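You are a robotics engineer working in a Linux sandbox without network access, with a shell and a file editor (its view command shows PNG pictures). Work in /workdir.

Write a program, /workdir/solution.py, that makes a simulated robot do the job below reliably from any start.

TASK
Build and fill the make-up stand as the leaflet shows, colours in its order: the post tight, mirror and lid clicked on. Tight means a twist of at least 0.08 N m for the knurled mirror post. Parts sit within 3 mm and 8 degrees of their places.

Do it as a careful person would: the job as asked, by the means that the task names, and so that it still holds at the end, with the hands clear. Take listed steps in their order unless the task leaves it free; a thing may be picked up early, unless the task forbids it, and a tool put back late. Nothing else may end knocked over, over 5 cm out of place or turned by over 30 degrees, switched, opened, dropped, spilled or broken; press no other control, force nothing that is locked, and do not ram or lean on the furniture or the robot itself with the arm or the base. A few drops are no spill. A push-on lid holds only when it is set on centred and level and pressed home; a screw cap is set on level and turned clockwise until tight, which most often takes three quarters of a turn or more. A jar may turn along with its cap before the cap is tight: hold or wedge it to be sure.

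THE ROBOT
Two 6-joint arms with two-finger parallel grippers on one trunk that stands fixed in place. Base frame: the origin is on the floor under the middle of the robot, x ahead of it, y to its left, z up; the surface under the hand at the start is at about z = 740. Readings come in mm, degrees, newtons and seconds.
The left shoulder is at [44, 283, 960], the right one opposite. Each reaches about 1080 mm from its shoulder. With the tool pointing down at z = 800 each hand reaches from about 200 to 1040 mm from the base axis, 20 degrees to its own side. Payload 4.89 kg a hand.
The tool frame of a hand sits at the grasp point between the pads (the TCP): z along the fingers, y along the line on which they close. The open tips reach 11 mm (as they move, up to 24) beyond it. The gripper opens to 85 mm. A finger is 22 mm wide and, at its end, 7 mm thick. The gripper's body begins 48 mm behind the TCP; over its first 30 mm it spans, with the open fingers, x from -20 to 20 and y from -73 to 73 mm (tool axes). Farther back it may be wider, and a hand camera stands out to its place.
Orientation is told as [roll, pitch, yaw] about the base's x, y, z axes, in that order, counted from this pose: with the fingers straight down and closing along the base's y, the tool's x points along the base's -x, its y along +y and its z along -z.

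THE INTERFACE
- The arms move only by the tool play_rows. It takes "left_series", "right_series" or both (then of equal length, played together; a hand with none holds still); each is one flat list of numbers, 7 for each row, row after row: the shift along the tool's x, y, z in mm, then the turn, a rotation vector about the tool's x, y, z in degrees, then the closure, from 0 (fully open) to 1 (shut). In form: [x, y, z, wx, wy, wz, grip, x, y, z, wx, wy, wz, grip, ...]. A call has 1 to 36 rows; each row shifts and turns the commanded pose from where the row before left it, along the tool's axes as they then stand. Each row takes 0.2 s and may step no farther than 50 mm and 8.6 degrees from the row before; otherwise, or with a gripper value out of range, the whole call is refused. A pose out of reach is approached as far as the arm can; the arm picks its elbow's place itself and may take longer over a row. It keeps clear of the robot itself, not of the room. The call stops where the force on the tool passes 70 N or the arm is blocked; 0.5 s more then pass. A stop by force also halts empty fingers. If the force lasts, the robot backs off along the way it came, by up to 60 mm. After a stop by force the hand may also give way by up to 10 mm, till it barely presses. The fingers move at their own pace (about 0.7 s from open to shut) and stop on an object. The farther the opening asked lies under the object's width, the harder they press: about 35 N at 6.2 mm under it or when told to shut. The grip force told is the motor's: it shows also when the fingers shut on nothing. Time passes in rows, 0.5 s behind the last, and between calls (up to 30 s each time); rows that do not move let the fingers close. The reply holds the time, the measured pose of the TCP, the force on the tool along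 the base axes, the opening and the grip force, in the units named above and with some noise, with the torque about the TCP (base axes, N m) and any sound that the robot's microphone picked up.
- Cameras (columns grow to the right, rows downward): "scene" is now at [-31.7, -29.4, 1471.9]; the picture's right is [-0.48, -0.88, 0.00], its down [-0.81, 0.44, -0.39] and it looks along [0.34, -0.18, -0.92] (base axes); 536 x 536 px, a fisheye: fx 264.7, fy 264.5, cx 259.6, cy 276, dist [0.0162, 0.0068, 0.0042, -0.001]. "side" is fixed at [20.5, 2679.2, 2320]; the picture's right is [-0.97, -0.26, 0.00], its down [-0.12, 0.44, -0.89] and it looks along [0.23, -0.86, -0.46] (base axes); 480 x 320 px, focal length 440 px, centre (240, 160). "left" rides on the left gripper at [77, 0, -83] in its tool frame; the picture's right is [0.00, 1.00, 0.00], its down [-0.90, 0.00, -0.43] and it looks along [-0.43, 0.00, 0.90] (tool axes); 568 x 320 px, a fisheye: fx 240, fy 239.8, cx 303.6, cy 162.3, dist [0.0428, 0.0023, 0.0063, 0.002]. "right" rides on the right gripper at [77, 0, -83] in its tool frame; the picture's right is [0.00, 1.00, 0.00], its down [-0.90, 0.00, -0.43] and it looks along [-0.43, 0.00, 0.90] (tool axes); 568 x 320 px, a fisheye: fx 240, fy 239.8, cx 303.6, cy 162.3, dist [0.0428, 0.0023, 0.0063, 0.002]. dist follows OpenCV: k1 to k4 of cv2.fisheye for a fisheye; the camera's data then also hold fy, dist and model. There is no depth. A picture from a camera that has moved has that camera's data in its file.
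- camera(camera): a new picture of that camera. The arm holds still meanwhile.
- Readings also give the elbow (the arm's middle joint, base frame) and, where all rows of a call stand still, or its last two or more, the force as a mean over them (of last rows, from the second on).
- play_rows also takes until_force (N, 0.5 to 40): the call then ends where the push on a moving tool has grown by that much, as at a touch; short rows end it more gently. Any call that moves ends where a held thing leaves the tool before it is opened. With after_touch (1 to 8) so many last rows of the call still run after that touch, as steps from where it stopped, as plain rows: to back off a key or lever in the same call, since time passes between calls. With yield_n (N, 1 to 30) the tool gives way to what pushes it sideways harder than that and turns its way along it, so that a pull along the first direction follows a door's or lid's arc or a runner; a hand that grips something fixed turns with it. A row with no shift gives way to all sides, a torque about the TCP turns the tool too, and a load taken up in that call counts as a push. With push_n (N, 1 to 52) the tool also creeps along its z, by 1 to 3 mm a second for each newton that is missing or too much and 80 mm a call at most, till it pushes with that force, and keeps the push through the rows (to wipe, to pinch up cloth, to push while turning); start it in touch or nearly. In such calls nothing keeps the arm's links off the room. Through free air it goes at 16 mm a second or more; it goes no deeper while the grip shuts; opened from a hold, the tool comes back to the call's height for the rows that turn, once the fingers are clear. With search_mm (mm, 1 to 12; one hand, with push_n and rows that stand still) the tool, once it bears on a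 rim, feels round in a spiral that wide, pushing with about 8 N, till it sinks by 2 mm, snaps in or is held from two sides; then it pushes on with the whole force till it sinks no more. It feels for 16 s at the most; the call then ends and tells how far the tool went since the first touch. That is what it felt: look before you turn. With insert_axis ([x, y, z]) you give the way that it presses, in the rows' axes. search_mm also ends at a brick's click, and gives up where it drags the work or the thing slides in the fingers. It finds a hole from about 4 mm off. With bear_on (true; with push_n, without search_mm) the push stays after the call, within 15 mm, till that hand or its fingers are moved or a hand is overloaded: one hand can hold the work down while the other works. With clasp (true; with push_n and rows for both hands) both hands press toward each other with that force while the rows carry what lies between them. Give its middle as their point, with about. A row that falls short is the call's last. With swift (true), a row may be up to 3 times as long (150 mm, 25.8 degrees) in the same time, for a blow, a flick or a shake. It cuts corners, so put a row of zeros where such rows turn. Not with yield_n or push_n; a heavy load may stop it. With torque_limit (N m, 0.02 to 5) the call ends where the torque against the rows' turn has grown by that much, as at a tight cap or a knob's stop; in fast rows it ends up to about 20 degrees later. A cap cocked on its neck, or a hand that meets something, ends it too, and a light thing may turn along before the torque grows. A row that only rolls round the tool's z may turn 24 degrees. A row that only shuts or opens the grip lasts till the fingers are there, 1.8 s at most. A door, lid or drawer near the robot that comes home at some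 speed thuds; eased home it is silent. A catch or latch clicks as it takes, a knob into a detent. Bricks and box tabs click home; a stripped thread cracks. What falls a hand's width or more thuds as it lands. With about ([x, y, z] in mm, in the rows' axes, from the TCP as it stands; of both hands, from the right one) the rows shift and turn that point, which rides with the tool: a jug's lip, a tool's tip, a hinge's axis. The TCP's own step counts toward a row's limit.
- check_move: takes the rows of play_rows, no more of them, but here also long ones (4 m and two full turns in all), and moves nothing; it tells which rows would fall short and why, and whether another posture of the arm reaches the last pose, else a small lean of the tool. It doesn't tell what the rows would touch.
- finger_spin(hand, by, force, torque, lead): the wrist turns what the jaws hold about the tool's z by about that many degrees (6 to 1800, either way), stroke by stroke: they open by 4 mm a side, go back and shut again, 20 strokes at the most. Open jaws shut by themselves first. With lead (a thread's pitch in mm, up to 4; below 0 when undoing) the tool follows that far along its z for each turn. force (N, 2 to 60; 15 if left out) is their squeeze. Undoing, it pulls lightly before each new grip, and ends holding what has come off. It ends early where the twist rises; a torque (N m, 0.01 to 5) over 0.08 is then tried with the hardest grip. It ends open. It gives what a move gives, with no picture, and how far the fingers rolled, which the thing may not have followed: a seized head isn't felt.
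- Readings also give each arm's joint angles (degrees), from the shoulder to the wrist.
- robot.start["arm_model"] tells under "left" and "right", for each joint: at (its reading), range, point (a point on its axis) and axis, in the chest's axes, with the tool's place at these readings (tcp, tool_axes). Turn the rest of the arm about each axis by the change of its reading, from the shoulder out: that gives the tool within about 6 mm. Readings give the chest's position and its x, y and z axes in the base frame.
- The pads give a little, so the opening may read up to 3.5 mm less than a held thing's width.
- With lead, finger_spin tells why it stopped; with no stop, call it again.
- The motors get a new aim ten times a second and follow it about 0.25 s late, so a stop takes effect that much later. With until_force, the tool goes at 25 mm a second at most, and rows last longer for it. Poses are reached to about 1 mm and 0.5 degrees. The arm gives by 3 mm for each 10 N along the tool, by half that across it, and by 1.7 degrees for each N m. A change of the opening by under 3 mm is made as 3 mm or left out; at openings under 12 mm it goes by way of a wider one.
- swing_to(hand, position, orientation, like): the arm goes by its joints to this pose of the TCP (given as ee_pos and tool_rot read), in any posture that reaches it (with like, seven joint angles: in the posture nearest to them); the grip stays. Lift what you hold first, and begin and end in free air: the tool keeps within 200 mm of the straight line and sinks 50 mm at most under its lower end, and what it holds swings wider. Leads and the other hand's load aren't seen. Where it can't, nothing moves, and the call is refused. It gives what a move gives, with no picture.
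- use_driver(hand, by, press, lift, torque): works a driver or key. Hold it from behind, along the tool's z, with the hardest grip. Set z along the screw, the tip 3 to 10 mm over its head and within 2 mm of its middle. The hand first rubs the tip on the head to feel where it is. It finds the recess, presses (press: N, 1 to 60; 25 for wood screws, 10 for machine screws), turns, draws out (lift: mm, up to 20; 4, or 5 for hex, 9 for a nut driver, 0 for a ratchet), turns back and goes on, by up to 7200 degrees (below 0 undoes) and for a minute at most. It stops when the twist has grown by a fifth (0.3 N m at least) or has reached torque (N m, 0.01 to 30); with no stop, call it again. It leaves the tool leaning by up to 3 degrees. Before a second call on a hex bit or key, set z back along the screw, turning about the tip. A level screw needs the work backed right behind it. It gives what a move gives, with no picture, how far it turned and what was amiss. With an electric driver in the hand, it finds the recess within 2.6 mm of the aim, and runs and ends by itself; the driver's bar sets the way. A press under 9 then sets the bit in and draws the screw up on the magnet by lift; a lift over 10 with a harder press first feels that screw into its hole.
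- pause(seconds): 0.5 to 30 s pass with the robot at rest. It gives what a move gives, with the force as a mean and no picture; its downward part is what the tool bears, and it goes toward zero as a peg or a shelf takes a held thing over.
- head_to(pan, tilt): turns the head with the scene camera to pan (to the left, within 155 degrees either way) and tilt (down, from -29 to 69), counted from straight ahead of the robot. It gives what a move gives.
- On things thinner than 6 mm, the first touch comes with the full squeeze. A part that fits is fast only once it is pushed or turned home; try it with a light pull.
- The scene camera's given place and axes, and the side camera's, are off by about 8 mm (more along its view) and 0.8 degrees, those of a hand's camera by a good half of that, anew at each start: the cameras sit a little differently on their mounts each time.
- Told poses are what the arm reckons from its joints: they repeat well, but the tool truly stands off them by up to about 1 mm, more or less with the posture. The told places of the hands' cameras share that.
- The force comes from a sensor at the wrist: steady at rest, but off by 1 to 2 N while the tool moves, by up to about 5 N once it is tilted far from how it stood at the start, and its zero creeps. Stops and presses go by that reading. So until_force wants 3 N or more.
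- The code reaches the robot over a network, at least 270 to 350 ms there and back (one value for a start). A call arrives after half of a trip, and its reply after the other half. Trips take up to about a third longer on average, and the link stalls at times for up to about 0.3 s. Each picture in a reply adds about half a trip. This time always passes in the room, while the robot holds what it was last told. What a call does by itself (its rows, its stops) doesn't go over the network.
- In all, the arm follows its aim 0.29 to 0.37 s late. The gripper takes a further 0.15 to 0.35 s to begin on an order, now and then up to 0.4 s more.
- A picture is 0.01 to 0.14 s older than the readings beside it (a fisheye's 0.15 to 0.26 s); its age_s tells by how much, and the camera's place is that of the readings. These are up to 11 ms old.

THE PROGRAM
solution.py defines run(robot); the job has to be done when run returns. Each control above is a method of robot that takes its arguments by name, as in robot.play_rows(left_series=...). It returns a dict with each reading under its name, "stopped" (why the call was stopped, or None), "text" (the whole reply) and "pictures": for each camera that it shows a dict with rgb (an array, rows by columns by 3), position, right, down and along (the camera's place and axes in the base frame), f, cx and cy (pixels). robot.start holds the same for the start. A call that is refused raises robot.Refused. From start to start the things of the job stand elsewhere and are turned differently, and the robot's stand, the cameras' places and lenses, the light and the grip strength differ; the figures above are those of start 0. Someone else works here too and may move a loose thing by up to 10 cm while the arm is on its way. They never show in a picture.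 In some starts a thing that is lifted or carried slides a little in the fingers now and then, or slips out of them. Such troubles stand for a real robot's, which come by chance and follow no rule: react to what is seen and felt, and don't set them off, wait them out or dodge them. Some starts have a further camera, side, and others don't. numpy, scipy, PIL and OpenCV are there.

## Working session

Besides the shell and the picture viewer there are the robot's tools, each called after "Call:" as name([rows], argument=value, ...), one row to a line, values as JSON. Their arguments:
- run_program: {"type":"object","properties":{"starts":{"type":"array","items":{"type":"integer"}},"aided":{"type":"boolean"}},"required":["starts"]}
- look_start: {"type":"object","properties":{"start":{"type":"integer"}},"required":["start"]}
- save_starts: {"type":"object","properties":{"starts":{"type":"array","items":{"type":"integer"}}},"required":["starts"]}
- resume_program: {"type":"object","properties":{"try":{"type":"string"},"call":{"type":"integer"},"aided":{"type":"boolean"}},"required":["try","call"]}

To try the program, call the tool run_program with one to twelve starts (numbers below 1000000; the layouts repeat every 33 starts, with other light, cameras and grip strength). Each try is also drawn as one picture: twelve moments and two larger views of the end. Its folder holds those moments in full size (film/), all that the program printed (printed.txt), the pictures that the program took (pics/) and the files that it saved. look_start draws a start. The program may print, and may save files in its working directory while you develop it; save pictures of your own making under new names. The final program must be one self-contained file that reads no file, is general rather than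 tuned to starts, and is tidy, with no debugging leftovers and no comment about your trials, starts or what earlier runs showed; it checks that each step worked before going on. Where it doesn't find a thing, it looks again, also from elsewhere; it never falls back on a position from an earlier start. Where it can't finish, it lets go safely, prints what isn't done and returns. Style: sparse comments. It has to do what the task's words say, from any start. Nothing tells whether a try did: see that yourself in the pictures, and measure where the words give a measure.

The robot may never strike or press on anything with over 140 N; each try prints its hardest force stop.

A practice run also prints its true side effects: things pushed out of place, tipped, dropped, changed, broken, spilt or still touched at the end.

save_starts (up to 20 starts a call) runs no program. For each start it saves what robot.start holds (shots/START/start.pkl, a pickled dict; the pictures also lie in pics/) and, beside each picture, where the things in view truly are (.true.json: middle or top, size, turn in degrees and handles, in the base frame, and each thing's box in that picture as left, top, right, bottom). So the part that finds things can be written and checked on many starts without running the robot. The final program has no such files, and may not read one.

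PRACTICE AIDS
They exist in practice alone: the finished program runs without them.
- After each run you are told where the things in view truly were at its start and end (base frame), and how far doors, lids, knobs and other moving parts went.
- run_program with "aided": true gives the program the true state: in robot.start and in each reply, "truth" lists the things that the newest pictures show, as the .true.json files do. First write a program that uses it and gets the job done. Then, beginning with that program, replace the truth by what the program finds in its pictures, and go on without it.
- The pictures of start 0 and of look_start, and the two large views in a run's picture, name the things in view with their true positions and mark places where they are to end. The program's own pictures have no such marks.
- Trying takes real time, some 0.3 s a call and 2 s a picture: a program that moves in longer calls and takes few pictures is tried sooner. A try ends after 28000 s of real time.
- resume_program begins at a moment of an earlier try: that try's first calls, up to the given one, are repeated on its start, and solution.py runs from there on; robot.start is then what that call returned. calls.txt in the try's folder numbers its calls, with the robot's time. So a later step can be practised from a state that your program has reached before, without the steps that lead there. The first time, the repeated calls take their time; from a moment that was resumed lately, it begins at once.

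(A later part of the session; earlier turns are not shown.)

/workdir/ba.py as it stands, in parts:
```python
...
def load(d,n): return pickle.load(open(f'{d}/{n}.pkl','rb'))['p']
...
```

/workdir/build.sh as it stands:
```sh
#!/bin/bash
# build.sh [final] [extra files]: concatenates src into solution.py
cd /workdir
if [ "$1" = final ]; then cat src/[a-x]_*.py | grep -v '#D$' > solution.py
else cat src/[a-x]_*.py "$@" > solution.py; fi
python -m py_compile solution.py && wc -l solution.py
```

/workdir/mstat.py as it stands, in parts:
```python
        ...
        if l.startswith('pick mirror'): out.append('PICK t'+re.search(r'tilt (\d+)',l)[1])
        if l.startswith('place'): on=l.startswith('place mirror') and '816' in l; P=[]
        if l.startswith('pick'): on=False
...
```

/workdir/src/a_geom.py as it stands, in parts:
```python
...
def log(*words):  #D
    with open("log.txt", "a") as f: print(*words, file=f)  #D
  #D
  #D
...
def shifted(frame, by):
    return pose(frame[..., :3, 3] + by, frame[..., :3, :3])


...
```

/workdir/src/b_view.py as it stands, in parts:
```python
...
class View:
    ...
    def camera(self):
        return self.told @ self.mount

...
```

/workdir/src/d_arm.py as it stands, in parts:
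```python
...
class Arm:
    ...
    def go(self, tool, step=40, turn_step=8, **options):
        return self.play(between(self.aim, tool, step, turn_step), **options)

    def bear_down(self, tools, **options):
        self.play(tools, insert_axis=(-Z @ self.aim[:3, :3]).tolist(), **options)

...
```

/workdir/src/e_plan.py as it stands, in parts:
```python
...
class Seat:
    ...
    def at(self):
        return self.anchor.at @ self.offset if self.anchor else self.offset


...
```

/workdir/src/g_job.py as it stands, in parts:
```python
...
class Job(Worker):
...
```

```bash
cd /workdir; cat > hstat.py <<'E'
import re,glob,sys,numpy as np,collections
D=collections.defaultdict(list)
for run in sys.argv[1:]:
  for f in sorted(glob.glob(f'runs/{run}_*/log.txt')):
    k=None
    for l in open(f):
        m=re.match(r'place ([a-z ]+) (left|right) .*\[(.*)\]',l)
        if m: k=m[1].split()[-1]; z=float(m[3].split()[2]); k+=f'@{z:.0f}' if k in('mirror','lid') or z>750 else '@table'
        if l.startswith('pick'): k=None
        if k and l.startswith('  lowered') and 'divider' not in k:
            a=np.array(re.findall(r'\[([-\d. e]+)\]',l)[0].split(),float)
            D[k].append(round(np.sign(-a[2])*np.hypot(a[0],a[2]),1)); k=None
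for k,v in sorted(D.items()):
    v=np.sort(v); print(k,len(v),v if len(v)<45 else np.percentile(v,[0,1,2,5,25,50,75,95,98,99,100]).round(1))
E
python hstat.py 021 028 036 | cut -c1-400; grep -n "search_mm" runs/040_start306/calls.txt | cut -c1-60,200-700 | head; head -c 600 runs/040_start306/calls.txt
```

```text
cup@754 33 [-0.7 -0.5 -0.5 -0.4 -0.4 -0.4 -0.4 -0.4 -0.3 -0.3 -0.3 -0.3 -0.3 -0.2
 -0.2 -0.2 -0.1  0.1  0.1  0.1  0.1  0.2  0.2  0.2  0.3  0.3  0.3  0.4
  0.4  0.4  0.4  0.9  1.1]
cup@764 1 [0.6]
cup@table 3 [0.3 0.4 1.4]
lid@803 5 [1.1 1.4 1.4 1.4 1.9]
lid@804 27 [-0.1  0.3  0.5  0.5  0.6  0.6  0.7  0.7  0.8  0.8  0.9  0.9  0.9  1.
  1.   1.   1.1  1.1  1.1  1.2  1.3  1.3  1.3  1.4  1.4  1.5  1.8]
lipstick@754 128 [-1.  -0.9 -0.8 -0.6 -0.3  0.2  0.5  0.8  1.1  1.6  6. ]
lipstick@table 3 [-0.7 -0.2  0.6]
mirror@816 37 [-7.  -6.9 -6.7 -3.6 -3.6 -3.4 -1.3 -1.1 -1.  -1.  -1.  -1.  -0.9 -0.9
 -0.9 -0.9 -0.8 -0.8 -0.8 -0.8 -0.7 -0.7 -0.7 -0.6 -0.6  8.7  8.8  8.9
  8.9  9.   9.   9.   9.1  9.3  9.4  9.6 10.8]
polish@754 128 [-2.7 -1.1 -0.9 -0.7  0.2  0.5  0.7  1.7  2.8  3.2  3.4]
polish@table 1 [5.8]
post@754 32 [ 3.2  3.3  3.4  3.4  3.5  3.5  3.6  3.7  3.7  3.7  3.7  3.7  3.8  3.8
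  3.9  3.9  3.9  3.9  3.9  3.9  4.   4.   4.   4.   4.1  4.1  4.2  5.1
  9.6 10.  10.1 10.1]
post@758 6 [-1.4 -1.  -0.9 -0.7  1.3  1.9]
post@table 31 [-5.8 -2.4 -0.9 -0.5 -0.3 -0.3 -0.3 -0.2  0.2  0.3  0.7  0.8  1.   1.
  1.1  1.1  1.2  1.3  1.3  1.4  1.5  1.5  1.5  1.7  1.8  1.9  2.1  2.2
  2.2  3.   7.7]
pot@754 32 [-0.8 -0.6 -0.6 -0.5 -0.5 -0.5 -0.4 -0.4 -0.4 -0.1 -0.1  0.1  0.1  0.1
  0.2  0.2  0.3  0.4  0.4  0.4  0.4  0.5  0.5  0.6  0.7  0.8  0.9  0.9
  1.   1.3  3.4  4.9]
pot@769 1 [-1.4]
pot@table 6 [0.2 0.4 0.5 0.7 0.7 0.7]
1 2.9 s play_rows
2 4.5 s play_rows
3 5.7 s play_rows
4 6.0 s camera
5 8.7 s play_rows
6 9.9 s play_rows
7 10.2 s camera
8 14.9 s play_rows
9 16.1 s play_rows
10 16.4 s camera
11 24.4 s play_rows
12 25.5 s play_rows
13 25.9 s camera
14 30.6 s play_rows
15 33.0 s play_rows
16 34.2 s play_rows
17 34.5 s camera
18 37.3 s play_rows
19 38.5 s play_rows
20 38.8 s camera
21 43.5 s play_rows
22 44.7 s play_rows
23 45.0 s camera
24 53.0 s play_rows
25 54.2 s play_rows
26 54.5 s camera
27 88.1 s play_rows
28 95.1 s play_rows
29 96.3 s play_rows
30 96.6 s camera
31 101.0 s play_rows
32 102.2 s play_rows
```

```bash
cd /workdir; grep -h -A1 -B1 "felt\|spiral\|since the first touch" runs/036_*/log.txt runs/028_*/log.txt | cut -c1-420 | head -40; grep -n "def locate_in_hand" -A32 src/c_find.py
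```

```text
  lowered [-1.98 -0.14 -9.09]
   left 1189.3 [906.7 139.6 917.7] [-3.5  5.5  7.6] 12.0 ['the left tool went since the first touch: [-0.4, 0.0, -0.7]']
  press [906.6 139.6 917.7] [-4.   4.6 10.1]
--
  lowered [-1.43 -0.37 -4.66]
   left 1075.0 [865.8 221.3 801. ] [1.6 0.4 2.7] 48.0 ['the left tool went since the first touch: [-5.8, 0.6, 0.2]', 'stopped in row 2 (left hand): it sank and bears again, or is held from two sides; the commanded pose is now the measured one']
  look 64 left 1080.1 [865.3 220.9 845.9]
--
  lowered [-3.18 -0.3  -8.43]
   left 1600.4 [857.2 -12.8 918.2] [0.3 0.6 0.7] 11.8 ['the left tool went since the first touch: [0.5, -0.4, -9.6]', 'stopped in row 2 (left hand): it sank and bears again, or is held from two sides; the commanded pose is now the measured one']
  press [857.1 -12.8 918.1] [0.  0.7 3.7]
--
  lowered [ -2.22  -0.14 -10.52]
   left 1639.7 [858.2 -13.5 918.2] [0.1 0.9 0.2] 11.8 ['the left tool went since the first touch: [2.2, -2.3, -11.7]', 'stopped in row 2 (left hand): it sank and bears again, or is held from two sides; the commanded pose is now the measured one']
  press [858.1 -13.4 918.1] [-0.5  1.1  2.8]
--
  lowered [  0.09   0.03 -10.12]
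   left 1410.7 [813.8 143.9 813.9] [-0.7  0.1  2.9] 16.7 ['the left tool went since the first touch: [-0.1, 0.4, -6.1]', 'stopped in row 2 (left hand): it sank and bears again, or is held from two sides; the commanded pose is now the measured one']
   left 1475.9 [813.5 144.8 811.6] [-0.7 -0.2  1.7] 25.7 ['fingers rolled: 1070.0', 'strokes: 7']
--
  lowered [ 0.02 -0.31 -9.42]
   left 1558.7 [814.  142.8 917.6] [0.4 3.8 8.1] 11.9 ['the left tool went since the first touch: [0.3, -1.0, -1.2]']
  press [814.2 142.8 917.6] [-0.3  4.4 12. ]
--
  lowered [-4.73  0.03 -7.48]
   left 1123.0 [ 819.7 -114.8  915.2] [4.  4.7 8.5] 11.9 ['the left tool went since the first touch: [0.4, 0.3, -1.3]']
  press [ 819.6 -114.9  915.2] [ 3.1  5.1 11.8]
--
  lowered [-1.81  0.35 -2.82]
   right 1275.1 [735.6  89.1 822.3] [-3.6 -1.1  7.7] 46.5 ['the right tool went since the first touch: [-0.4, -0.8, -1.8]']
  resync [ 1.8  0.  -4.2]
--
  lowered [-1.82  0.15 -8.62]
   left 1304.8 [852.  -18.6 917.5] [-3.  -3.2  8.6] 12.0 ['the left tool went since the first touch: [0.1, -0.1, -0.6]']
  press [851.9 -18.7 917.5] [-3.3 -3.2 10.4]
--
  lowered [ 0.32  0.05 -9.63]
   right 1282.8 [847.  -51.4 813.1] [-2.5 -6.2  7.3] 16.7 ['the right tool went since the first touch: [-7.3, 5.3, -1.2]']
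   right 1347.0 [846.7 -51.6 809.7] [ 0.3  0.8 -0.1] 25.6 ['fingers rolled: 1060.0', 'strokes: 7']
--
414:    def locate_in_hand(self, thing, view):
415-        """Finds how a held thing has slid and swung between the pads."""
416-        tool, before, rated = view.hand.at, thing.at, []
417-        pads = tool @ pose(12 * Z)
418-        if kind(thing) == "divider":
419-            return fit([view], self.scene(), [([thing], pads, (0.1, 1.5, 0.1, 0.1, 0.1, 0.3))], (3, 2))
420-        sinking = [unit(down * (1, 0, 1)) for down in (-pads[2, :3], -(thing.taken_from @ inv(before) @ pads)[2, :3])]
421-        slide, way, swing = (a.ravel() for a in np.meshgrid(np.arange(-9, 31, 1.5), (0, 1), np.arange(-75, 76, 3)))
422-        poses = pads @ pose(slide[:, None] * np.array(sinking)[way], rot(swing[:, None] * Y)) @ inv(pads) @ before
423-        evidence = self.evidence(thing, [view])
424-        doubt = 0.002 * (np.abs(slide) + np.abs(swing)) + 0.07 * (swing != 0) + 0.06 * (slide < 0)
425-        scores = evidence.score(poses) - doubt
426-        chosen = [*np.flatnonzero((swing == 0) & (way == 0) & (slide % 3 == 0)), *np.argsort(-scores)[:30:3]]
427-        for i in chosen:
428-            thing.at = poses[i]
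429-            fit([view], self.scene(), [([thing], pads, IN_HAND)], (3, 2))
430-            edges = support([view], self.scene(), [thing])
431-            rated.append((edges + 0.2 * scores[i] - doubt[i] + 0.05 * (slide[i] == swing[i] == 0), thing.at, i))
432-        _, thing.at, i = max(rated, key=lambda entry: entry[0])
433-        log("  in hand", round(_, 2), "slide", slide[i], "swing", swing[i], "unslid", round(rated[3][0], 2), round(scores[i], 2), (inv(pads) @ thing.at @ inv(before) @ pads)[:3, 3], turn_of((inv(pads) @ thing.at @ inv(before) @ pads)[:3, :3]))  #D
434-
435-    def calibrate(self, views, reaches):
436-        mounts = list({id(view.mount): view.mount for view in views}.values())
437-        fit(views, self.scene(), [self.freedom(t) for t in self.scene(*self.carrier)], reaches, mounts)
438-
439-    def read_leaflet(self, views):
440-        """Reads the colour order of both rows off the leaflet's plan, and notes where the leaflet stands."""
441-        places = np.stack(np.meshgrid(np.arange(930, 1200, 6), np.arange(-500, 400, 6), TABLE), -1).reshape(-1, 3)
442-        poses = pose(places, rot(-90 * Z) @ rot(60 * X))
443-        marks = [(x, y, 0) for x in (-56, -30, 0, 30, 56) for y in (20, 47, 74)]
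444-        marks += [(x, y, 0) for x in (-70, 70) for y in (25, 47, 70)] + [(x, y, 0) for x in (-40, 0, 40) for y in (6, 88)]
445-        marks, brown, count = apply(poses, marks), 0, 0.5
446-        for view in views:
```

```bash
cd /workdir; sed -n 305,440p runs/040_start306/calls.txt | awk '{printf "%s:%s:%s ", $1,$2,substr($4,1,4)} END{print ""}' | fold -w 220; ls runs/040_start306/pics | grep png | sed -n 70,125p | tr '\n' ' '; cat x_res2.py | head -50
```

```text
305:998.2:play 306:999.6:play 307:1001.0:play 308:1002.4:play 309:1003.7:play 310:1005.1:play 311:1006.5:play 312:1008.6:play 313:1010.2:play 314:1012.6:play 315:1013.8:play 316:1014.1:came 317:1015.5:play 318:1017.1:pla
y 319:1021.8:play 320:1023.1:play 321:1024.5:play 322:1025.9:play 323:1027.3:play 324:1028.6:play 325:1030.0:play 326:1031.4:play 327:1032.8:play 328:1034.1:play 329:1035.5:play 330:1036.9:play 331:1038.3:play 332:1039.6
:play 333:1041.0:play 334:1044.8:play 335:1046.8:play 336:1054.6:play 337:1055.8:play 338:1056.1:came 339:1064.2:play 340:1065.3:play 341:1065.7:came 342:1070.0:play 343:1071.2:play 344:1071.5:came 345:1075.9:play 346:10
77.0:play 347:1077.3:came 348:1092.1:play 349:1093.3:play 350:1093.6:came 351:1098.0:play 352:1099.2:play 353:1099.5:came 354:1103.9:play 355:1105.1:play 356:1105.4:came 357:1115.0:play 358:1116.2:play 359:1116.5:came 36
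0:1118.1:play 361:1121.7:play 362:1123.5:play 363:1125.4:play 364:1133.2:play 365:1134.3:play 366:1134.6:came 367:1139.2:play 368:1140.3:play 369:1140.7:came 370:1144.4:play 371:1145.5:play 372:1151.2:play 373:1152.6:pla
y 374:1154.1:play 375:1155.5:play 376:1156.8:play 377:1158.2:play 378:1159.6:play 379:1161.0:play 380:1163.2:play 381:1165.1:play 382:1166.5:play 383:1167.7:play 384:1168.0:came 385:1172.8:play 386:1173.9:play 387:1174.3
:came 388:1177.9:play 389:1184.7:play 390:1186.0:play 391:1187.4:play 392:1188.8:play 393:1190.2:play 394:1191.6:play 395:1192.9:play 396:1194.3:play 397:1196.5:play 398:1198.1:play 399:1200.4:play 400:1201.6:play 401:12
01.9:came 402:1205.3:play 403:1206.5:play 404:1206.8:came 405:1211.2:play 406:1212.3:play 407:1212.7:came 408:1217.0:play 409:1218.2:play 410:1218.5:came 411:1230.3:play 412:1231.7:play 413:1233.0:play 414:1236.8:play 41
5:1242.9:play 416:1244.1:play 417:1244.4:came 418:1248.8:play 419:1250.0:play 420:1250.3:came 421:1254.6:play 422:1255.8:play 423:1256.1:came 424:1268.4:play 425:1275.4:play 426:1276.6:play 427:1276.9:came 428:1281.3:pla
y 429:1282.4:play 430:1282.8:came 431:1287.1:play 432:1288.3:play 433:1288.6:came 434:1295.6:play 435:1302.0:play 436:1303.1:play 437:1303.4:came 438:1307.8:play 439:1309.0:play 440:1309.3:came 
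258_left.png 263_left.png 271_left.png 274_left.png 284_left.png 292_left.png 295_left.png 306_left.png 312_left.png 320_left.png 323_left.png 343_left.png 346_left.png 361_left.png 384_left.png 387_left.png 390_left.png 394_left.png 397_left.png 400_left.png 403_left.png 406_left.png 414_left.png 417_left.png 432_left.png 435_left.png 450_left.png 453_left.png 456_left.png 459_left.png 466_right.png 469_right.png 472_right.png 477_right.png 480_right.png 483_right.png 487_right.png 490_right.png 493_right.png 499_left.png 505_left.png 508_left.png 511_left.png 515_right.png 518_right.png 521_right.png 524_right.png 528_left.png 532_left.png 535_left.png 538_left.png 541_left.png 544_left.png 548_right.png 551_right.png 554_right.png 

def run(robot):
    import glob, pickle
    job = Job(robot); world = job.world
    states = [pickle.load(open(f, "rb")) for f in glob.glob("/workdir/res/*.pkl")]
    S = min(states, key=lambda s: norm(s["tool"][:3, 3] - robot.start[s["side"] + "_ee_pos"]))
    for n, a in S["things"].items(): world.things[n].at = a
    world.carrier = {world.things[a]: world.things[b] for a, b in S["carriers"].items()}
    world.table = Table.__new__(Table); world.table.__dict__.update(S["table"])
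    world.fixtures = [Thing("leaflet", LEAFLET, S["leaflet"]), Thing("carton", CARTON, standing(world.table.front + Table.DEPTH + 5, 0))]
    for arm in job.arms: arm.mount[:] = S["mounts"][arm.side]
    job.lay_out(S["orders"]); job.arranged = True
    for t in list(job.seats):
        if t.name in S["skip"] or "long divider" in S["skip"] and "short" in t.name or (t.name, True) in (("lid", "pot" in S["skip"]),): del job.seats[t]
        elif t.at is None: t.last_seen = S["tool"][:3, 3] * (1, 1, 0) + 760 * Z
    try:
        job.persist(lambda: job.inspect(["divider"]))
        print("undone", [t.name for t in job.undone()][:4])
        for part in list(job.seats)[:4]:
            job.persist(lambda: job.advance(job.undone()[0]), lambda: part not in job.undone())
            print("done", part.name)
    except Trouble as t:
        print("FAIL", t)
    job.leave()
```

```bash
cd /workdir; grep -v play_rows runs/040_start306/calls.txt | awk '{printf "%s%s ", $1, ($4=="camera"?"":$4)} END{print ""}' | cut -c1-900; ls runs/040_start306/pics | grep png | cut -c1-3 | tr '\n' ' ' | cut -c1-900; tail -2 runs/040_start306/calls.txt; sed -n 225,306p runs/040_start306/calls.txt | awk '{d=$2-p; p=$2; printf "%s:%.1f%s ", $1,d,($4=="play_rows"?"":substr($4,1,3))} END{print ""}'
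```

```text
4 7 10 13 17 20 23 26 30 33 36 41 44 47 51 54 62 65 80 83 86 89 93 96 104 107 123 126 129 132 136 139 147 150 166 169 172 175 179 182 190 193 209 212 215 218 222 230 233 242 250 253 258finger_spin 259finger_spin 263 269 276 279 298 301 316 338 341 344 347 350 353 356 359 366 369 384 387 401 404 407 410 417 420 423 427 430 433 437 440 443 449 454 457 460 464 467 470 473 477 480 483 486 489 492 496 499 502 505 508 511 515 518 521 525 528 531 535 538 541 544 550 553 556 559 563 566 569 572 575 578 582 585 588 591 594 597 601 604 607 611 614 617 621 626 629 632 638 641 644 647 651 654 657 662 665 668 672 675 678 681 684 687 692 701 710 713 728 733 741 744 752 759 767 770 777 782 785 788 791 794 799 802 806 814 817 830 834 844 847 853 859 869 872 880 884 892 895 903 907 915 918 926 934 937 943 947 955 958 964 970 980 983 989 993 1001 1004 1011 1017 1025 1028 1036 1041 1044 1047 
000 000 000 005 008 012 016 021 025 029 033 039 043 047 054 058 061 066 070 080 083 100 100 101 101 102 102 103 103 104 104 105 105 106 106 106 107 108 109 109 110 110 110 110 111 113 118 121 130 134 153 157 160 163 168 171 180 183 202 205 208 211 216 219 228 231 249 252 255 258 263 271 274 284 292 295 306 312 320 323 343 346 361 384 387 390 394 397 400 403 406 414 417 432 435 450 453 456 459 466 469 472 477 480 483 487 490 493 499 505 508 511 515 518 521 524 528 532 535 538 541 544 548 551 554 558 561 564 568 571 574 578 581 584 589 592 595 598 604 607 610 613 617 620 624 627 630 633 637 640 643 646 649 652 657 660 663 667 670 673 677 682 685 688 695 698 701 704 708 711 714 719 722 725 730 733 736 739 742 745 750 759 769 772 787 792 800 803 811 819 827 830 837 842 845 848 851 854 859 862 867 875 878 891 895 905 908 914 921 931 934 942 946 954 957 965 969 978 981 989 997 
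1047 2840.3 s camera
1048 2853.3 s play_rows
225:739.2 226:2.0 227:2.1 228:6.8 229:1.2 230:0.3cam 231:3.2 232:1.2 233:0.3cam 234:2.4 235:1.2 236:1.1 237:2.0 238:1.6 239:2.4 240:6.2 241:1.2 242:0.3cam 243:1.4 244:4.0 245:2.4 246:2.0 247:2.1 248:6.4 249:1.1 250:0.4cam 251:5.0 252:1.2 253:0.3cam 254:4.4 255:1.2 256:1.2 257:3.3 258:64.5fin 259:21.3fin 260:1.2 261:2.3 262:1.2 263:0.3cam 264:5.0 265:6.9 266:1.4 267:1.2 268:1.1 269:0.4cam 270:1.5 271:3.4 272:1.5 273:2.0 274:5.4 275:1.2 276:0.3cam 277:3.8 278:1.1 279:0.4cam 280:2.7 281:1.2 282:1.2 283:2.8 284:18.1 285:1.4 286:1.4 287:1.3 288:1.4 289:1.4 290:1.4 291:1.3 292:1.8 293:2.0 294:1.3 295:1.4 296:1.4 297:1.2 298:0.3cam 299:3.7 300:1.2 301:0.3cam 302:2.9 303:1.2 304:4.0 305:1.4 306:1.4 
```

```bash
cd /workdir; cat > x_mir.py <<'E'


def run(robot):
    job = Job(robot)
    arm = job.arms[0]
    arm.opening = 5.0
    def show(tag):
        t = robot.camera(camera="left").get("truth") or []
        t = t + (robot.camera(camera="scene").get("truth") or []) if tag == "start" else t
        seen = {}
        for x in t:
            if any(k in str(x.get("name", "")) for k in ("mirror", "post", "base", "stand")):
                seen[x["name"]] = {k: v for k, v in x.items() if k not in ("name", "box", "size", "handles")}
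        print(tag, arm.at[:3, 3].round(1), arm.reading["left_tool_rot"], arm.force, arm.width, arm.heard)
        print("  ", " ".join(f"{n[:12]} {list(v.values())}" for n, v in seen.items())[:330])
    show("start")
    arm.bear_down(np.array([arm.aim] * 2), push_n=9, search_mm=4)
    print([l for l in arm.reading["text"].splitlines() if "since" in l or "stopped" in l])
    show("searched")
    for i in range(12):
        arm.go(shifted(arm.aim, -2 * Z), step=1)
        print(i, arm.at[2, 3].round(1), arm.force, arm.heard)
        if "snap" in arm.heard: break
    show("pressed")
E
./build.sh x_mir.py; python - <<'E'
import json,glob
f=sorted(glob.glob('/workdir/shots/*/pics/*.true.json'))[0]
d=json.load(open(f)); print(type(d)); 
for x in (d if isinstance(d,list) else d.get('things',d))[:3]: print(x)
E
```

```text
2305 solution.py
<class 'dict'>
{'name': 'bamboo stand base', 'centre': [867.0, -53.0, 755.0], 'size': [280.0, 150.0, 30.0], 'yaw': -141.0, 'tilt': 0, 'foot_top_z': [740.0, 770.0], 'box': [132, 152, 251, 261]}
{'name': 'long divider', 'centre': [971.0, 280.0, 763.0], 'size': [145.0, 4.0, 30.0], 'yaw': -66.0, 'tilt': 0, 'foot_top_z': [748.0, 778.0], 'box': [301, 239, 358, 266]}
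{'name': 'short divider', 'centre': [914.0, 298.0, 763.0], 'size': [73.0, 4.0, 30.0], 'yaw': -66.0, 'tilt': 0, 'foot_top_z': [748.0, 778.0], 'box': [322, 226, 354, 245]}
```

Call:
resume_program(try="040_start306", call=283, aided=true)

```text
start 306: the program ran to its end; ended at 974 s after 10 calls; force stops 0; side effects: mstand mirror is still touched; picture: runs/041_start306/film.png
truly, at the start (base frame, mm): bamboo stand base middle [807.0, 51.0, 755.0], turned -93.0 degrees; long divider middle [876.0, 361.0, 763.0], turned -79.0 degrees; short divider middle [824.0, 391.0, 763.0], turned -79.0 degrees; short divider middle [780.0, 382.0, 763.0], turned -79.0 degrees; short divider middle [737.0, 374.0, 763.0], turned -79.0 degrees; black brush cup middle [663.0, 127.0, 783.0], turned -83.0 degrees; teal cotton pot middle [985.0, -211.0, 768.0], turned -170.0 degrees; red lipstick middle [779.0, -137.0, 776.0], turned -45.0 degrees; red nail polish middle [710.0, -248.0, 776.0], turned 168.0 degrees; orange lipstick middle [806.0, -420.0, 776.0], turned -156.0 degrees; orange nail polish middle [821.0, -285.0, 776.0], turned -5.0 degrees; pink lipstick middle [617.0, -42.0, 776.0], turned -60.0 degrees; pink nail polish middle [812.0, -223.0, 776.0], turned 75.0 degrees; purple lipstick middle [869.0, -341.0, 776.0], turned 97.0 degrees; purple nail polish middle [1019.0, 23.0, 776.0], turned 159.0 degrees; knurled mirror post middle [984.0, 118.0, 752.0], turned 137.0 degrees
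truly, at the end (base frame, mm): bamboo stand base middle [795.0, 54.0, 755.0], turned -92.0 degrees; long divider middle [765.0, 55.0, 769.0], turned -92.0 degrees; short divider middle [765.0, 55.0, 769.0], turned -2.0 degrees; short divider middle [767.0, 91.0, 769.0], turned -2.0 degrees; short divider middle [764.0, 19.0, 769.0], turned -2.0 degrees; black brush cup middle [663.0, 127.0, 783.0], turned -83.0 degrees; teal cotton pot middle [985.0, -211.0, 768.0], turned -170.0 degrees; red lipstick middle [779.0, -137.0, 776.0], turned -45.0 degrees; red nail polish middle [710.0, -248.0, 776.0], turned 168.0 degrees; orange lipstick middle [806.0, -420.0, 776.0], turned -156.0 degrees; orange nail polish middle [821.0, -285.0, 776.0], turned -5.0 degrees; pink lipstick middle [617.0, -42.0, 776.0], turned -60.0 degrees; pink nail polish middle [812.0, -223.0, 776.0], turned 75.0 degrees; purple lipstick middle [869.0, -341.0, 776.0], turned 97.0 degrees; purple nail polish middle [1019.0, 23.0, 776.0], turned 159.0 degrees; knurled mirror post middle [845.0, 52.0, 791.0], turned 88.0 degrees
start [844.4  52.7 929.4] [0.1, 0.3, 88.2] [ 0.5 -0.6 -2.2] 12.2 
   bamboo stand [[796.0, 54.0, 755.0], -92.0, 0, [740.0, 770.0]] knurled mirr [[846.0, 52.0, 791.0], 88.0, 0, [754.0, 827.0]]
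['the left tool went since the first touch: [0.0, -2.7, -2.5]']
searched [844.6  49.9 917.2] [0.2, 0.1, 87.6] [-2.4  2.7  6.3] 12.2 
   bamboo stand [[795.0, 54.0, 755.0], -92.0, 0, [740.0, 770.0]] knurled mirr [[845.0, 52.0, 791.0], 88.0, 0, [754.0, 827.0]]
0 917.1 [-1.4  3.   9.2] 
1 917.0 [-1.7  2.6 12.7] 
2 917.0 [-1.9  2.8 14.4] 
3 916.1 [-2.   2.9 17.1] 
4 914.0 [-2.5  1.6 17. ] heard: snap
pressed [844.4  49.6 914. ] [0.0, 0.1, 87.7] [-2.5  1.6 17. ] 12.2 heard: snap
   bamboo stand [[795.0, 54.0, 755.0], -92.0, 0, [740.0, 770.0]] knurled mirr [[845.0, 52.0, 791.0], 88.0, 0, [754.0, 827.0]]
```

```bash
cd /workdir; python - <<'E'
import json,glob
s=set()
for f in sorted(glob.glob('/workdir/shots/*/pics/*.true.json'))[:30]:
    d=json.load(open(f)); 
    for x in d.get('things',d): s.add(x['name'])
print(s)
E
cat > x_mir.py <<'E'


def run(robot):
    job = Job(robot)
    arm = job.arms[0]
    arm.opening = 5.0
    def show(tag):
        r = robot.camera(camera="right")
        cv2.imwrite(f"side_{tag}.png", r["pictures"]["right"]["rgb"][..., ::-1])
        t = r.get("truth") or []
        print(tag, arm.at[:3, 3].round(1), arm.reading["left_tool_rot"], arm.force, arm.width, arm.heard, arm.reading["left_ft_torque"])
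        print("  ", " ".join(f"{x['name'][:12]} {x['centre']} {x['yaw']} {x['tilt']}" for x in t if "mirror" in x["name"])[:330])
    robot.swing_to(hand="right", position=[680, 0, 950], orientation=[0, -50, 0])
    robot.swing_to(hand="right", position=[760, 52, 885], orientation=[0, -50, 0])
    robot.pause(seconds=1)
    show("start")
    for i in range(12):
        arm.go(shifted(arm.aim, -2 * Z), step=1)
        print(i, arm.at[2, 3].round(1), arm.force, arm.heard)
        if "snap" in arm.heard: break
    show("pressed")
E
./build.sh x_mir.py
```

```text
{'pink nail polish', 'teal cotton pot', 'long divider', 'knurled mirror post', 'red nail polish', 'purple nail polish', 'black brush cup', 'red lipstick', 'orange lipstick', 'purple lipstick', 'pink lipstick', 'bamboo stand base', 'orange nail polish', 'short divider'}
2302 solution.py
```

Call:
resume_program(try="040_start306", call=311, aided=true)

```text
start 306: the program ran to its end; ended at 1030 s after 17 calls; force stops 0; side effects: mstand mirror is still touched; mstand mirror does not stay where it was left; picture: runs/042_start306/film.png
truly, at the start (base frame, mm): bamboo stand base middle [807.0, 51.0, 755.0], turned -93.0 degrees; long divider middle [876.0, 361.0, 763.0], turned -79.0 degrees; short divider middle [824.0, 391.0, 763.0], turned -79.0 degrees; short divider middle [780.0, 382.0, 763.0], turned -79.0 degrees; short divider middle [737.0, 374.0, 763.0], turned -79.0 degrees; black brush cup middle [663.0, 127.0, 783.0], turned -83.0 degrees; teal cotton pot middle [985.0, -211.0, 768.0], turned -170.0 degrees; red lipstick middle [779.0, -137.0, 776.0], turned -45.0 degrees; red nail polish middle [710.0, -248.0, 776.0], turned 168.0 degrees; orange lipstick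 middle [806.0, -420.0, 776.0], turned -156.0 degrees; orange nail polish middle [821.0, -285.0, 776.0], turned -5.0 degrees; pink lipstick middle [617.0, -42.0, 776.0], turned -60.0 degrees; pink nail polish middle [812.0, -223.0, 776.0], turned 75.0 degrees; purple lipstick middle [869.0, -341.0, 776.0], turned 97.0 degrees; purple nail polish middle [1019.0, 23.0, 776.0], turned 159.0 degrees; knurled mirror post middle [984.0, 118.0, 752.0], turned 137.0 degrees
truly, at the end (base frame, mm): bamboo stand base middle [796.0, 54.0, 755.0], turned -92.0 degrees; long divider middle [766.0, 55.0, 769.0], turned -92.0 degrees; short divider middle [766.0, 55.0, 769.0], turned -2.0 degrees; short divider middle [767.0, 90.0, 769.0], turned -2.0 degrees; short divider middle [765.0, 19.0, 769.0], turned -2.0 degrees; black brush cup middle [663.0, 127.0, 783.0], turned -83.0 degrees; teal cotton pot middle [985.0, -211.0, 768.0], turned -170.0 degrees; red lipstick middle [779.0, -137.0, 776.0], turned -45.0 degrees; red nail polish middle [710.0, -248.0, 776.0], turned 168.0 degrees; orange nail polish middle [821.0, -285.0, 776.0], turned -5.0 degrees; pink lipstick middle [617.0, -42.0, 776.0], turned -60.0 degrees; pink nail polish middle [812.0, -223.0, 776.0], turned 75.0 degrees; purple lipstick middle [869.0, -341.0, 776.0], turned 97.0 degrees; purple nail polish middle [1019.0, 23.0, 776.0], turned 159.0 degrees; knurled mirror post middle [845.0, 52.0, 791.0], turned 89.0 degrees; round stand mirror middle [846.0, 57.0, 881.0], turned 88.0 degrees
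start [844.1  53.8 920.7] [-0.5, 0.2, 87.6] [-1.6  1.5 17.7] 12.2  [0.03, 0.15, 0.02]
   knurled mirr [845.0, 52.0, 791.0] 89.0 0
0 918.2 [-0.4  2.  18.1] 
1 916.4 [-0.5  1.  18.3] 
2 914.2 [-0.1  1.3 18. ] 
3 912.6 [-0.1  1.1 18.6] 
4 910.2 [-0.3  1.3 18.2] 
5 908.7 [-0.7  1.8 18. ] 
6 906.6 [-0.8  1.6 17.7] 
7 904.3 [-0.9  1.9 18.2] 
8 902.6 [-1.   1.6 17.8] 
9 900.1 [-0.6  2.1 18. ] 
10 898.3 [-0.9  2.4 18.7] 
11 896.7 [-0.5  1.7 18.1] 
pressed [844.5  54.2 896.7] [-0.5, 0.2, 87.7] [-0.5  1.7 18.1] 12.2  [0.08, 0.0, 0.02]
   knurled mirr [845.0, 52.0, 791.0] 89.0 0
```

```bash
cd /workdir; python - <<'E'
import cv2,numpy as np
a=[cv2.resize(cv2.imread(f'runs/042_start306/side_{t}.png')[20:300,200:420],None,fx=3,fy=3,interpolation=cv2.INTER_CUBIC) for t in('start','pressed')]
cv2.imwrite('/tmp/m.png',np.hstack(a))
E
grep -n "MIRROR\|\"mirror\"" src/[a-e]*.py | cut -c1-220
```

```text
src/a_geom.py:280:    "mirror": Shape(rod("brass", 9, (0, 19)), box("brass", 45, 5.7, (17, 107), 1), box("glass", 42, 5.8, (20, 104), 1, True)),
src/c_find.py:6:RESTS = {"base": (0,), "rack": (0,), "divider": (0, 90, -90, 180), "post": (98, 0), "mirror": (0, 87, -87),
src/c_find.py:15:    return kind(thing) not in ("base", "rack", "divider", "mirror")
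src/c_find.py:25:    step = 0.01 if is_round(thing) else 180 if kind(thing) in ("divider", "mirror") else 360
src/c_find.py:267:               "mirror": standing(55, -30, 90, 8)}
src/e_plan.py:49:    "mirror": grasps(12, [(0, 0, 88)], (0, 15, 30, 45), (9,)) + grasps(12, [(0, 0, 62)], range(30, 136, 15), (-17, -27), cost=3)
src/e_plan.py:77:    return AROUND[::{"base": 24, "rack": 24, "divider": 12, "mirror": 12}.get(kind(thing), 1)]
```

View /tmp/m.png

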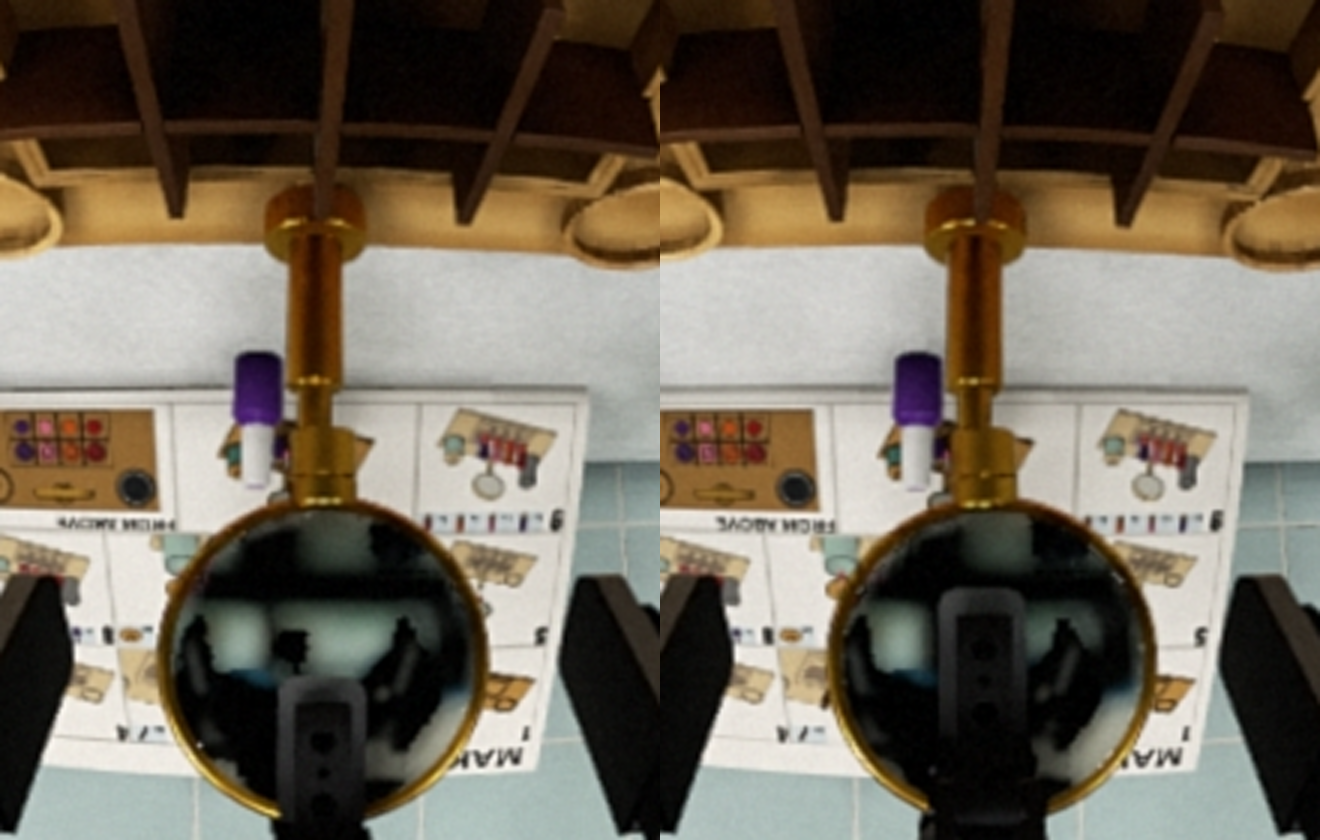

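```bash
cd /workdir; python seatstat.py 021 028 036 | grep -A1 "^mirror\|^lid\|^post" | cut -c1-200; grep -n "class Seat" -B1 -A14 src/*.py | cut -d- -f3- | cut -c1-170; grep -n "\.catch\|\.entry" src/*.py | cut -c1-170; sed -e "s/mirror/lid/g; s/'816' in l/' 80' in l/" mstat.py > lstat.py; python lstat.py 021 028 036 | cut -c1-150
```

```text
post 33 xy [ 0.2  4.1 10.3 11. ] z [-1.  -0.9 -0.7 -0.1  0.1  0.1  0.1] ang [0.6 1.1 1.5 1.5]
     []
mirror 64 xy [0.6 1.3 1.5 1.6] z [-2.2 -2.2 -1.4 -0.3  1.4  1.6  1.7] ang [0.7 1.8 2.1 2.2]
     [(-2.25, 1.3, '028_start167'), (-2.12, 0.7, '036_start2051')]
--
lid 64 xy [0.4 0.8 1.  1.2] z [-0.9 -0.9 -0.8 -0.2  0.5  0.8  0.8] ang [0.9 2.3 3.1 3.2]
     []

src/e_plan.py:80:class Seat:
    """A place for a thing, on the table or on an anchor.

    The thing meets the anchor's rim at the height of the entry and, once it is in, bears at the height of the catch."""

    def __init__(self, offset, anchor=None, entry=0, catch=0):
        self.offset, self.anchor, self.entry, self.catch = offset, anchor, entry, catch

    @property
    def at(self):
        return self.anchor.at @ self.offset if self.anchor else self.offset


def effort(arm, tools, steepest=STEEPEST):
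    """A rating of tool poses by tilt, reach and twist of the wrist; infinite where the arm can't work."""
src/e_plan.py:86:        self.offset, self.anchor, self.entry, self.catch = offset, anchor, entry, catch
src/f_job.py:255:            arm.move(shifted(seat.at @ turn @ arm.grasp, (seat.entry + SAG + 8) * Z))
src/f_job.py:257:                arm.go(shifted(seat.at @ turn @ arm.grasp, (seat.entry + 7) * Z), step=3, until_force=6)
src/f_job.py:266:            self.slot_in(arm, seat.at @ turn, seat.entry > FRAME_DEPTH)
src/f_job.py:269:            arm.settle(shifted(home, (seat.entry + 4) * Z))
src/f_job.py:270:            self.sink(arm, home, min((seat.entry + seat.catch) / 2, seat.catch + 6) if seat.anchor else 12)
src/f_job.py:274:        fast = threaded or not seat.catch or self.click(arm, 7)
src/g_job.py:235:        if thing is self.undone()[0] and not seat.catch and self.in_place(thing):
021 110 PICK t15 | h1.4 SNAP p4:11N,dz-1.3,side1
021 113 PICK t0 | S3.0/0 h0.5 SNAP p4:14N,dz-1.5,side1
021 114 PICK t0 | h1.4 SNAP p4:11N,dz-1.3,side1
021 116 PICK t15 | h1.2 SNAP p4:10N,dz-1.3,side1
021 117 PICK t15 | h1.1 SNAP p4:10N,dz-1.4,side1
021 118 PICK t0 | h0.5 SNAP p4:14N,dz-1.1,side4
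021 119 PICK t0 | h0.3 SNAP p4:13N,dz-1.1,side1
021 120 PICK t30 | h1.3 SNAP p3:12N,dz-1.2,side3
021 121 PICK t30 | h0.7 SNAP p4:8N,dz-1.2,side4
021 122 PICK t0 | h1.3 SNAP p4:12N,dz-1.5,side2
021 123 PICK t15 | h0.9 SNAP p4:10N,dz-1.2,side1
021 124 PICK t15 | h0.9 SNAP p5:13N,dz-1.6,side1
028 165 PICK t0 | h1.4 SNAP p3:9N,dz-1.2,side1
028 167 PICK t0 | h1.4 SNAP p4:10N,dz-1.3,side2
028 168 PICK t0 | h0.8 SNAP p4:12N,dz-1.4,side3
028 171 PICK t15 | h1.4 SNAP p4:11N,dz-1.1,side1
028 172 PICK t15 | h1.1 SNAP p4:10N,dz-1.4,side1
028 175 PICK t0 | h-0.1 SNAP p3:9N,dz-1.1,side0
028 178 PICK t0 | h0.6 SNAP p4:12N,dz-1.2,side2
028 181 PICK t0 | h1.0 SNAP p3:9N,dz-1.4,side1
028 182 PICK t15 | h1.3 SNAP p4:11N,dz-1.3,side2
028 183 PICK t15 | h0.9 SNAP p5:13N,dz-1.1,side1
036 168 PICK t0 | h0.7 SNAP p4:13N,dz-1.5,side3
036 2030 PICK t15 | h1.1 SNAP p5:13N,dz-1.2,side1
036 2031 PICK t15 | h1.0 SNAP p5:13N,dz-1.4,side1
036 2047 PICK t30 | h1.8 SNAP p4:14N,dz-1.7,side1
036 2051 PICK t15 | h1.0 SNAP p4:14N,dz-1.3,side2
036 2053 PICK t15 | h1.5 SNAP p4:11N,dz-1.4,side2
036 2087 PICK t0 | h0.6 SNAP p3:11N,dz-1.3,side2
036 2100 PICK t30 | h1.9 SNAP p3:11N,dz-1.7,side2
036 2108 PICK t0 | h0.8 SNAP p3:9N,dz-1.0,side2
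036 2115 PICK t0 | h1.1 SNAP p3:11N,dz-1.1,side1
```

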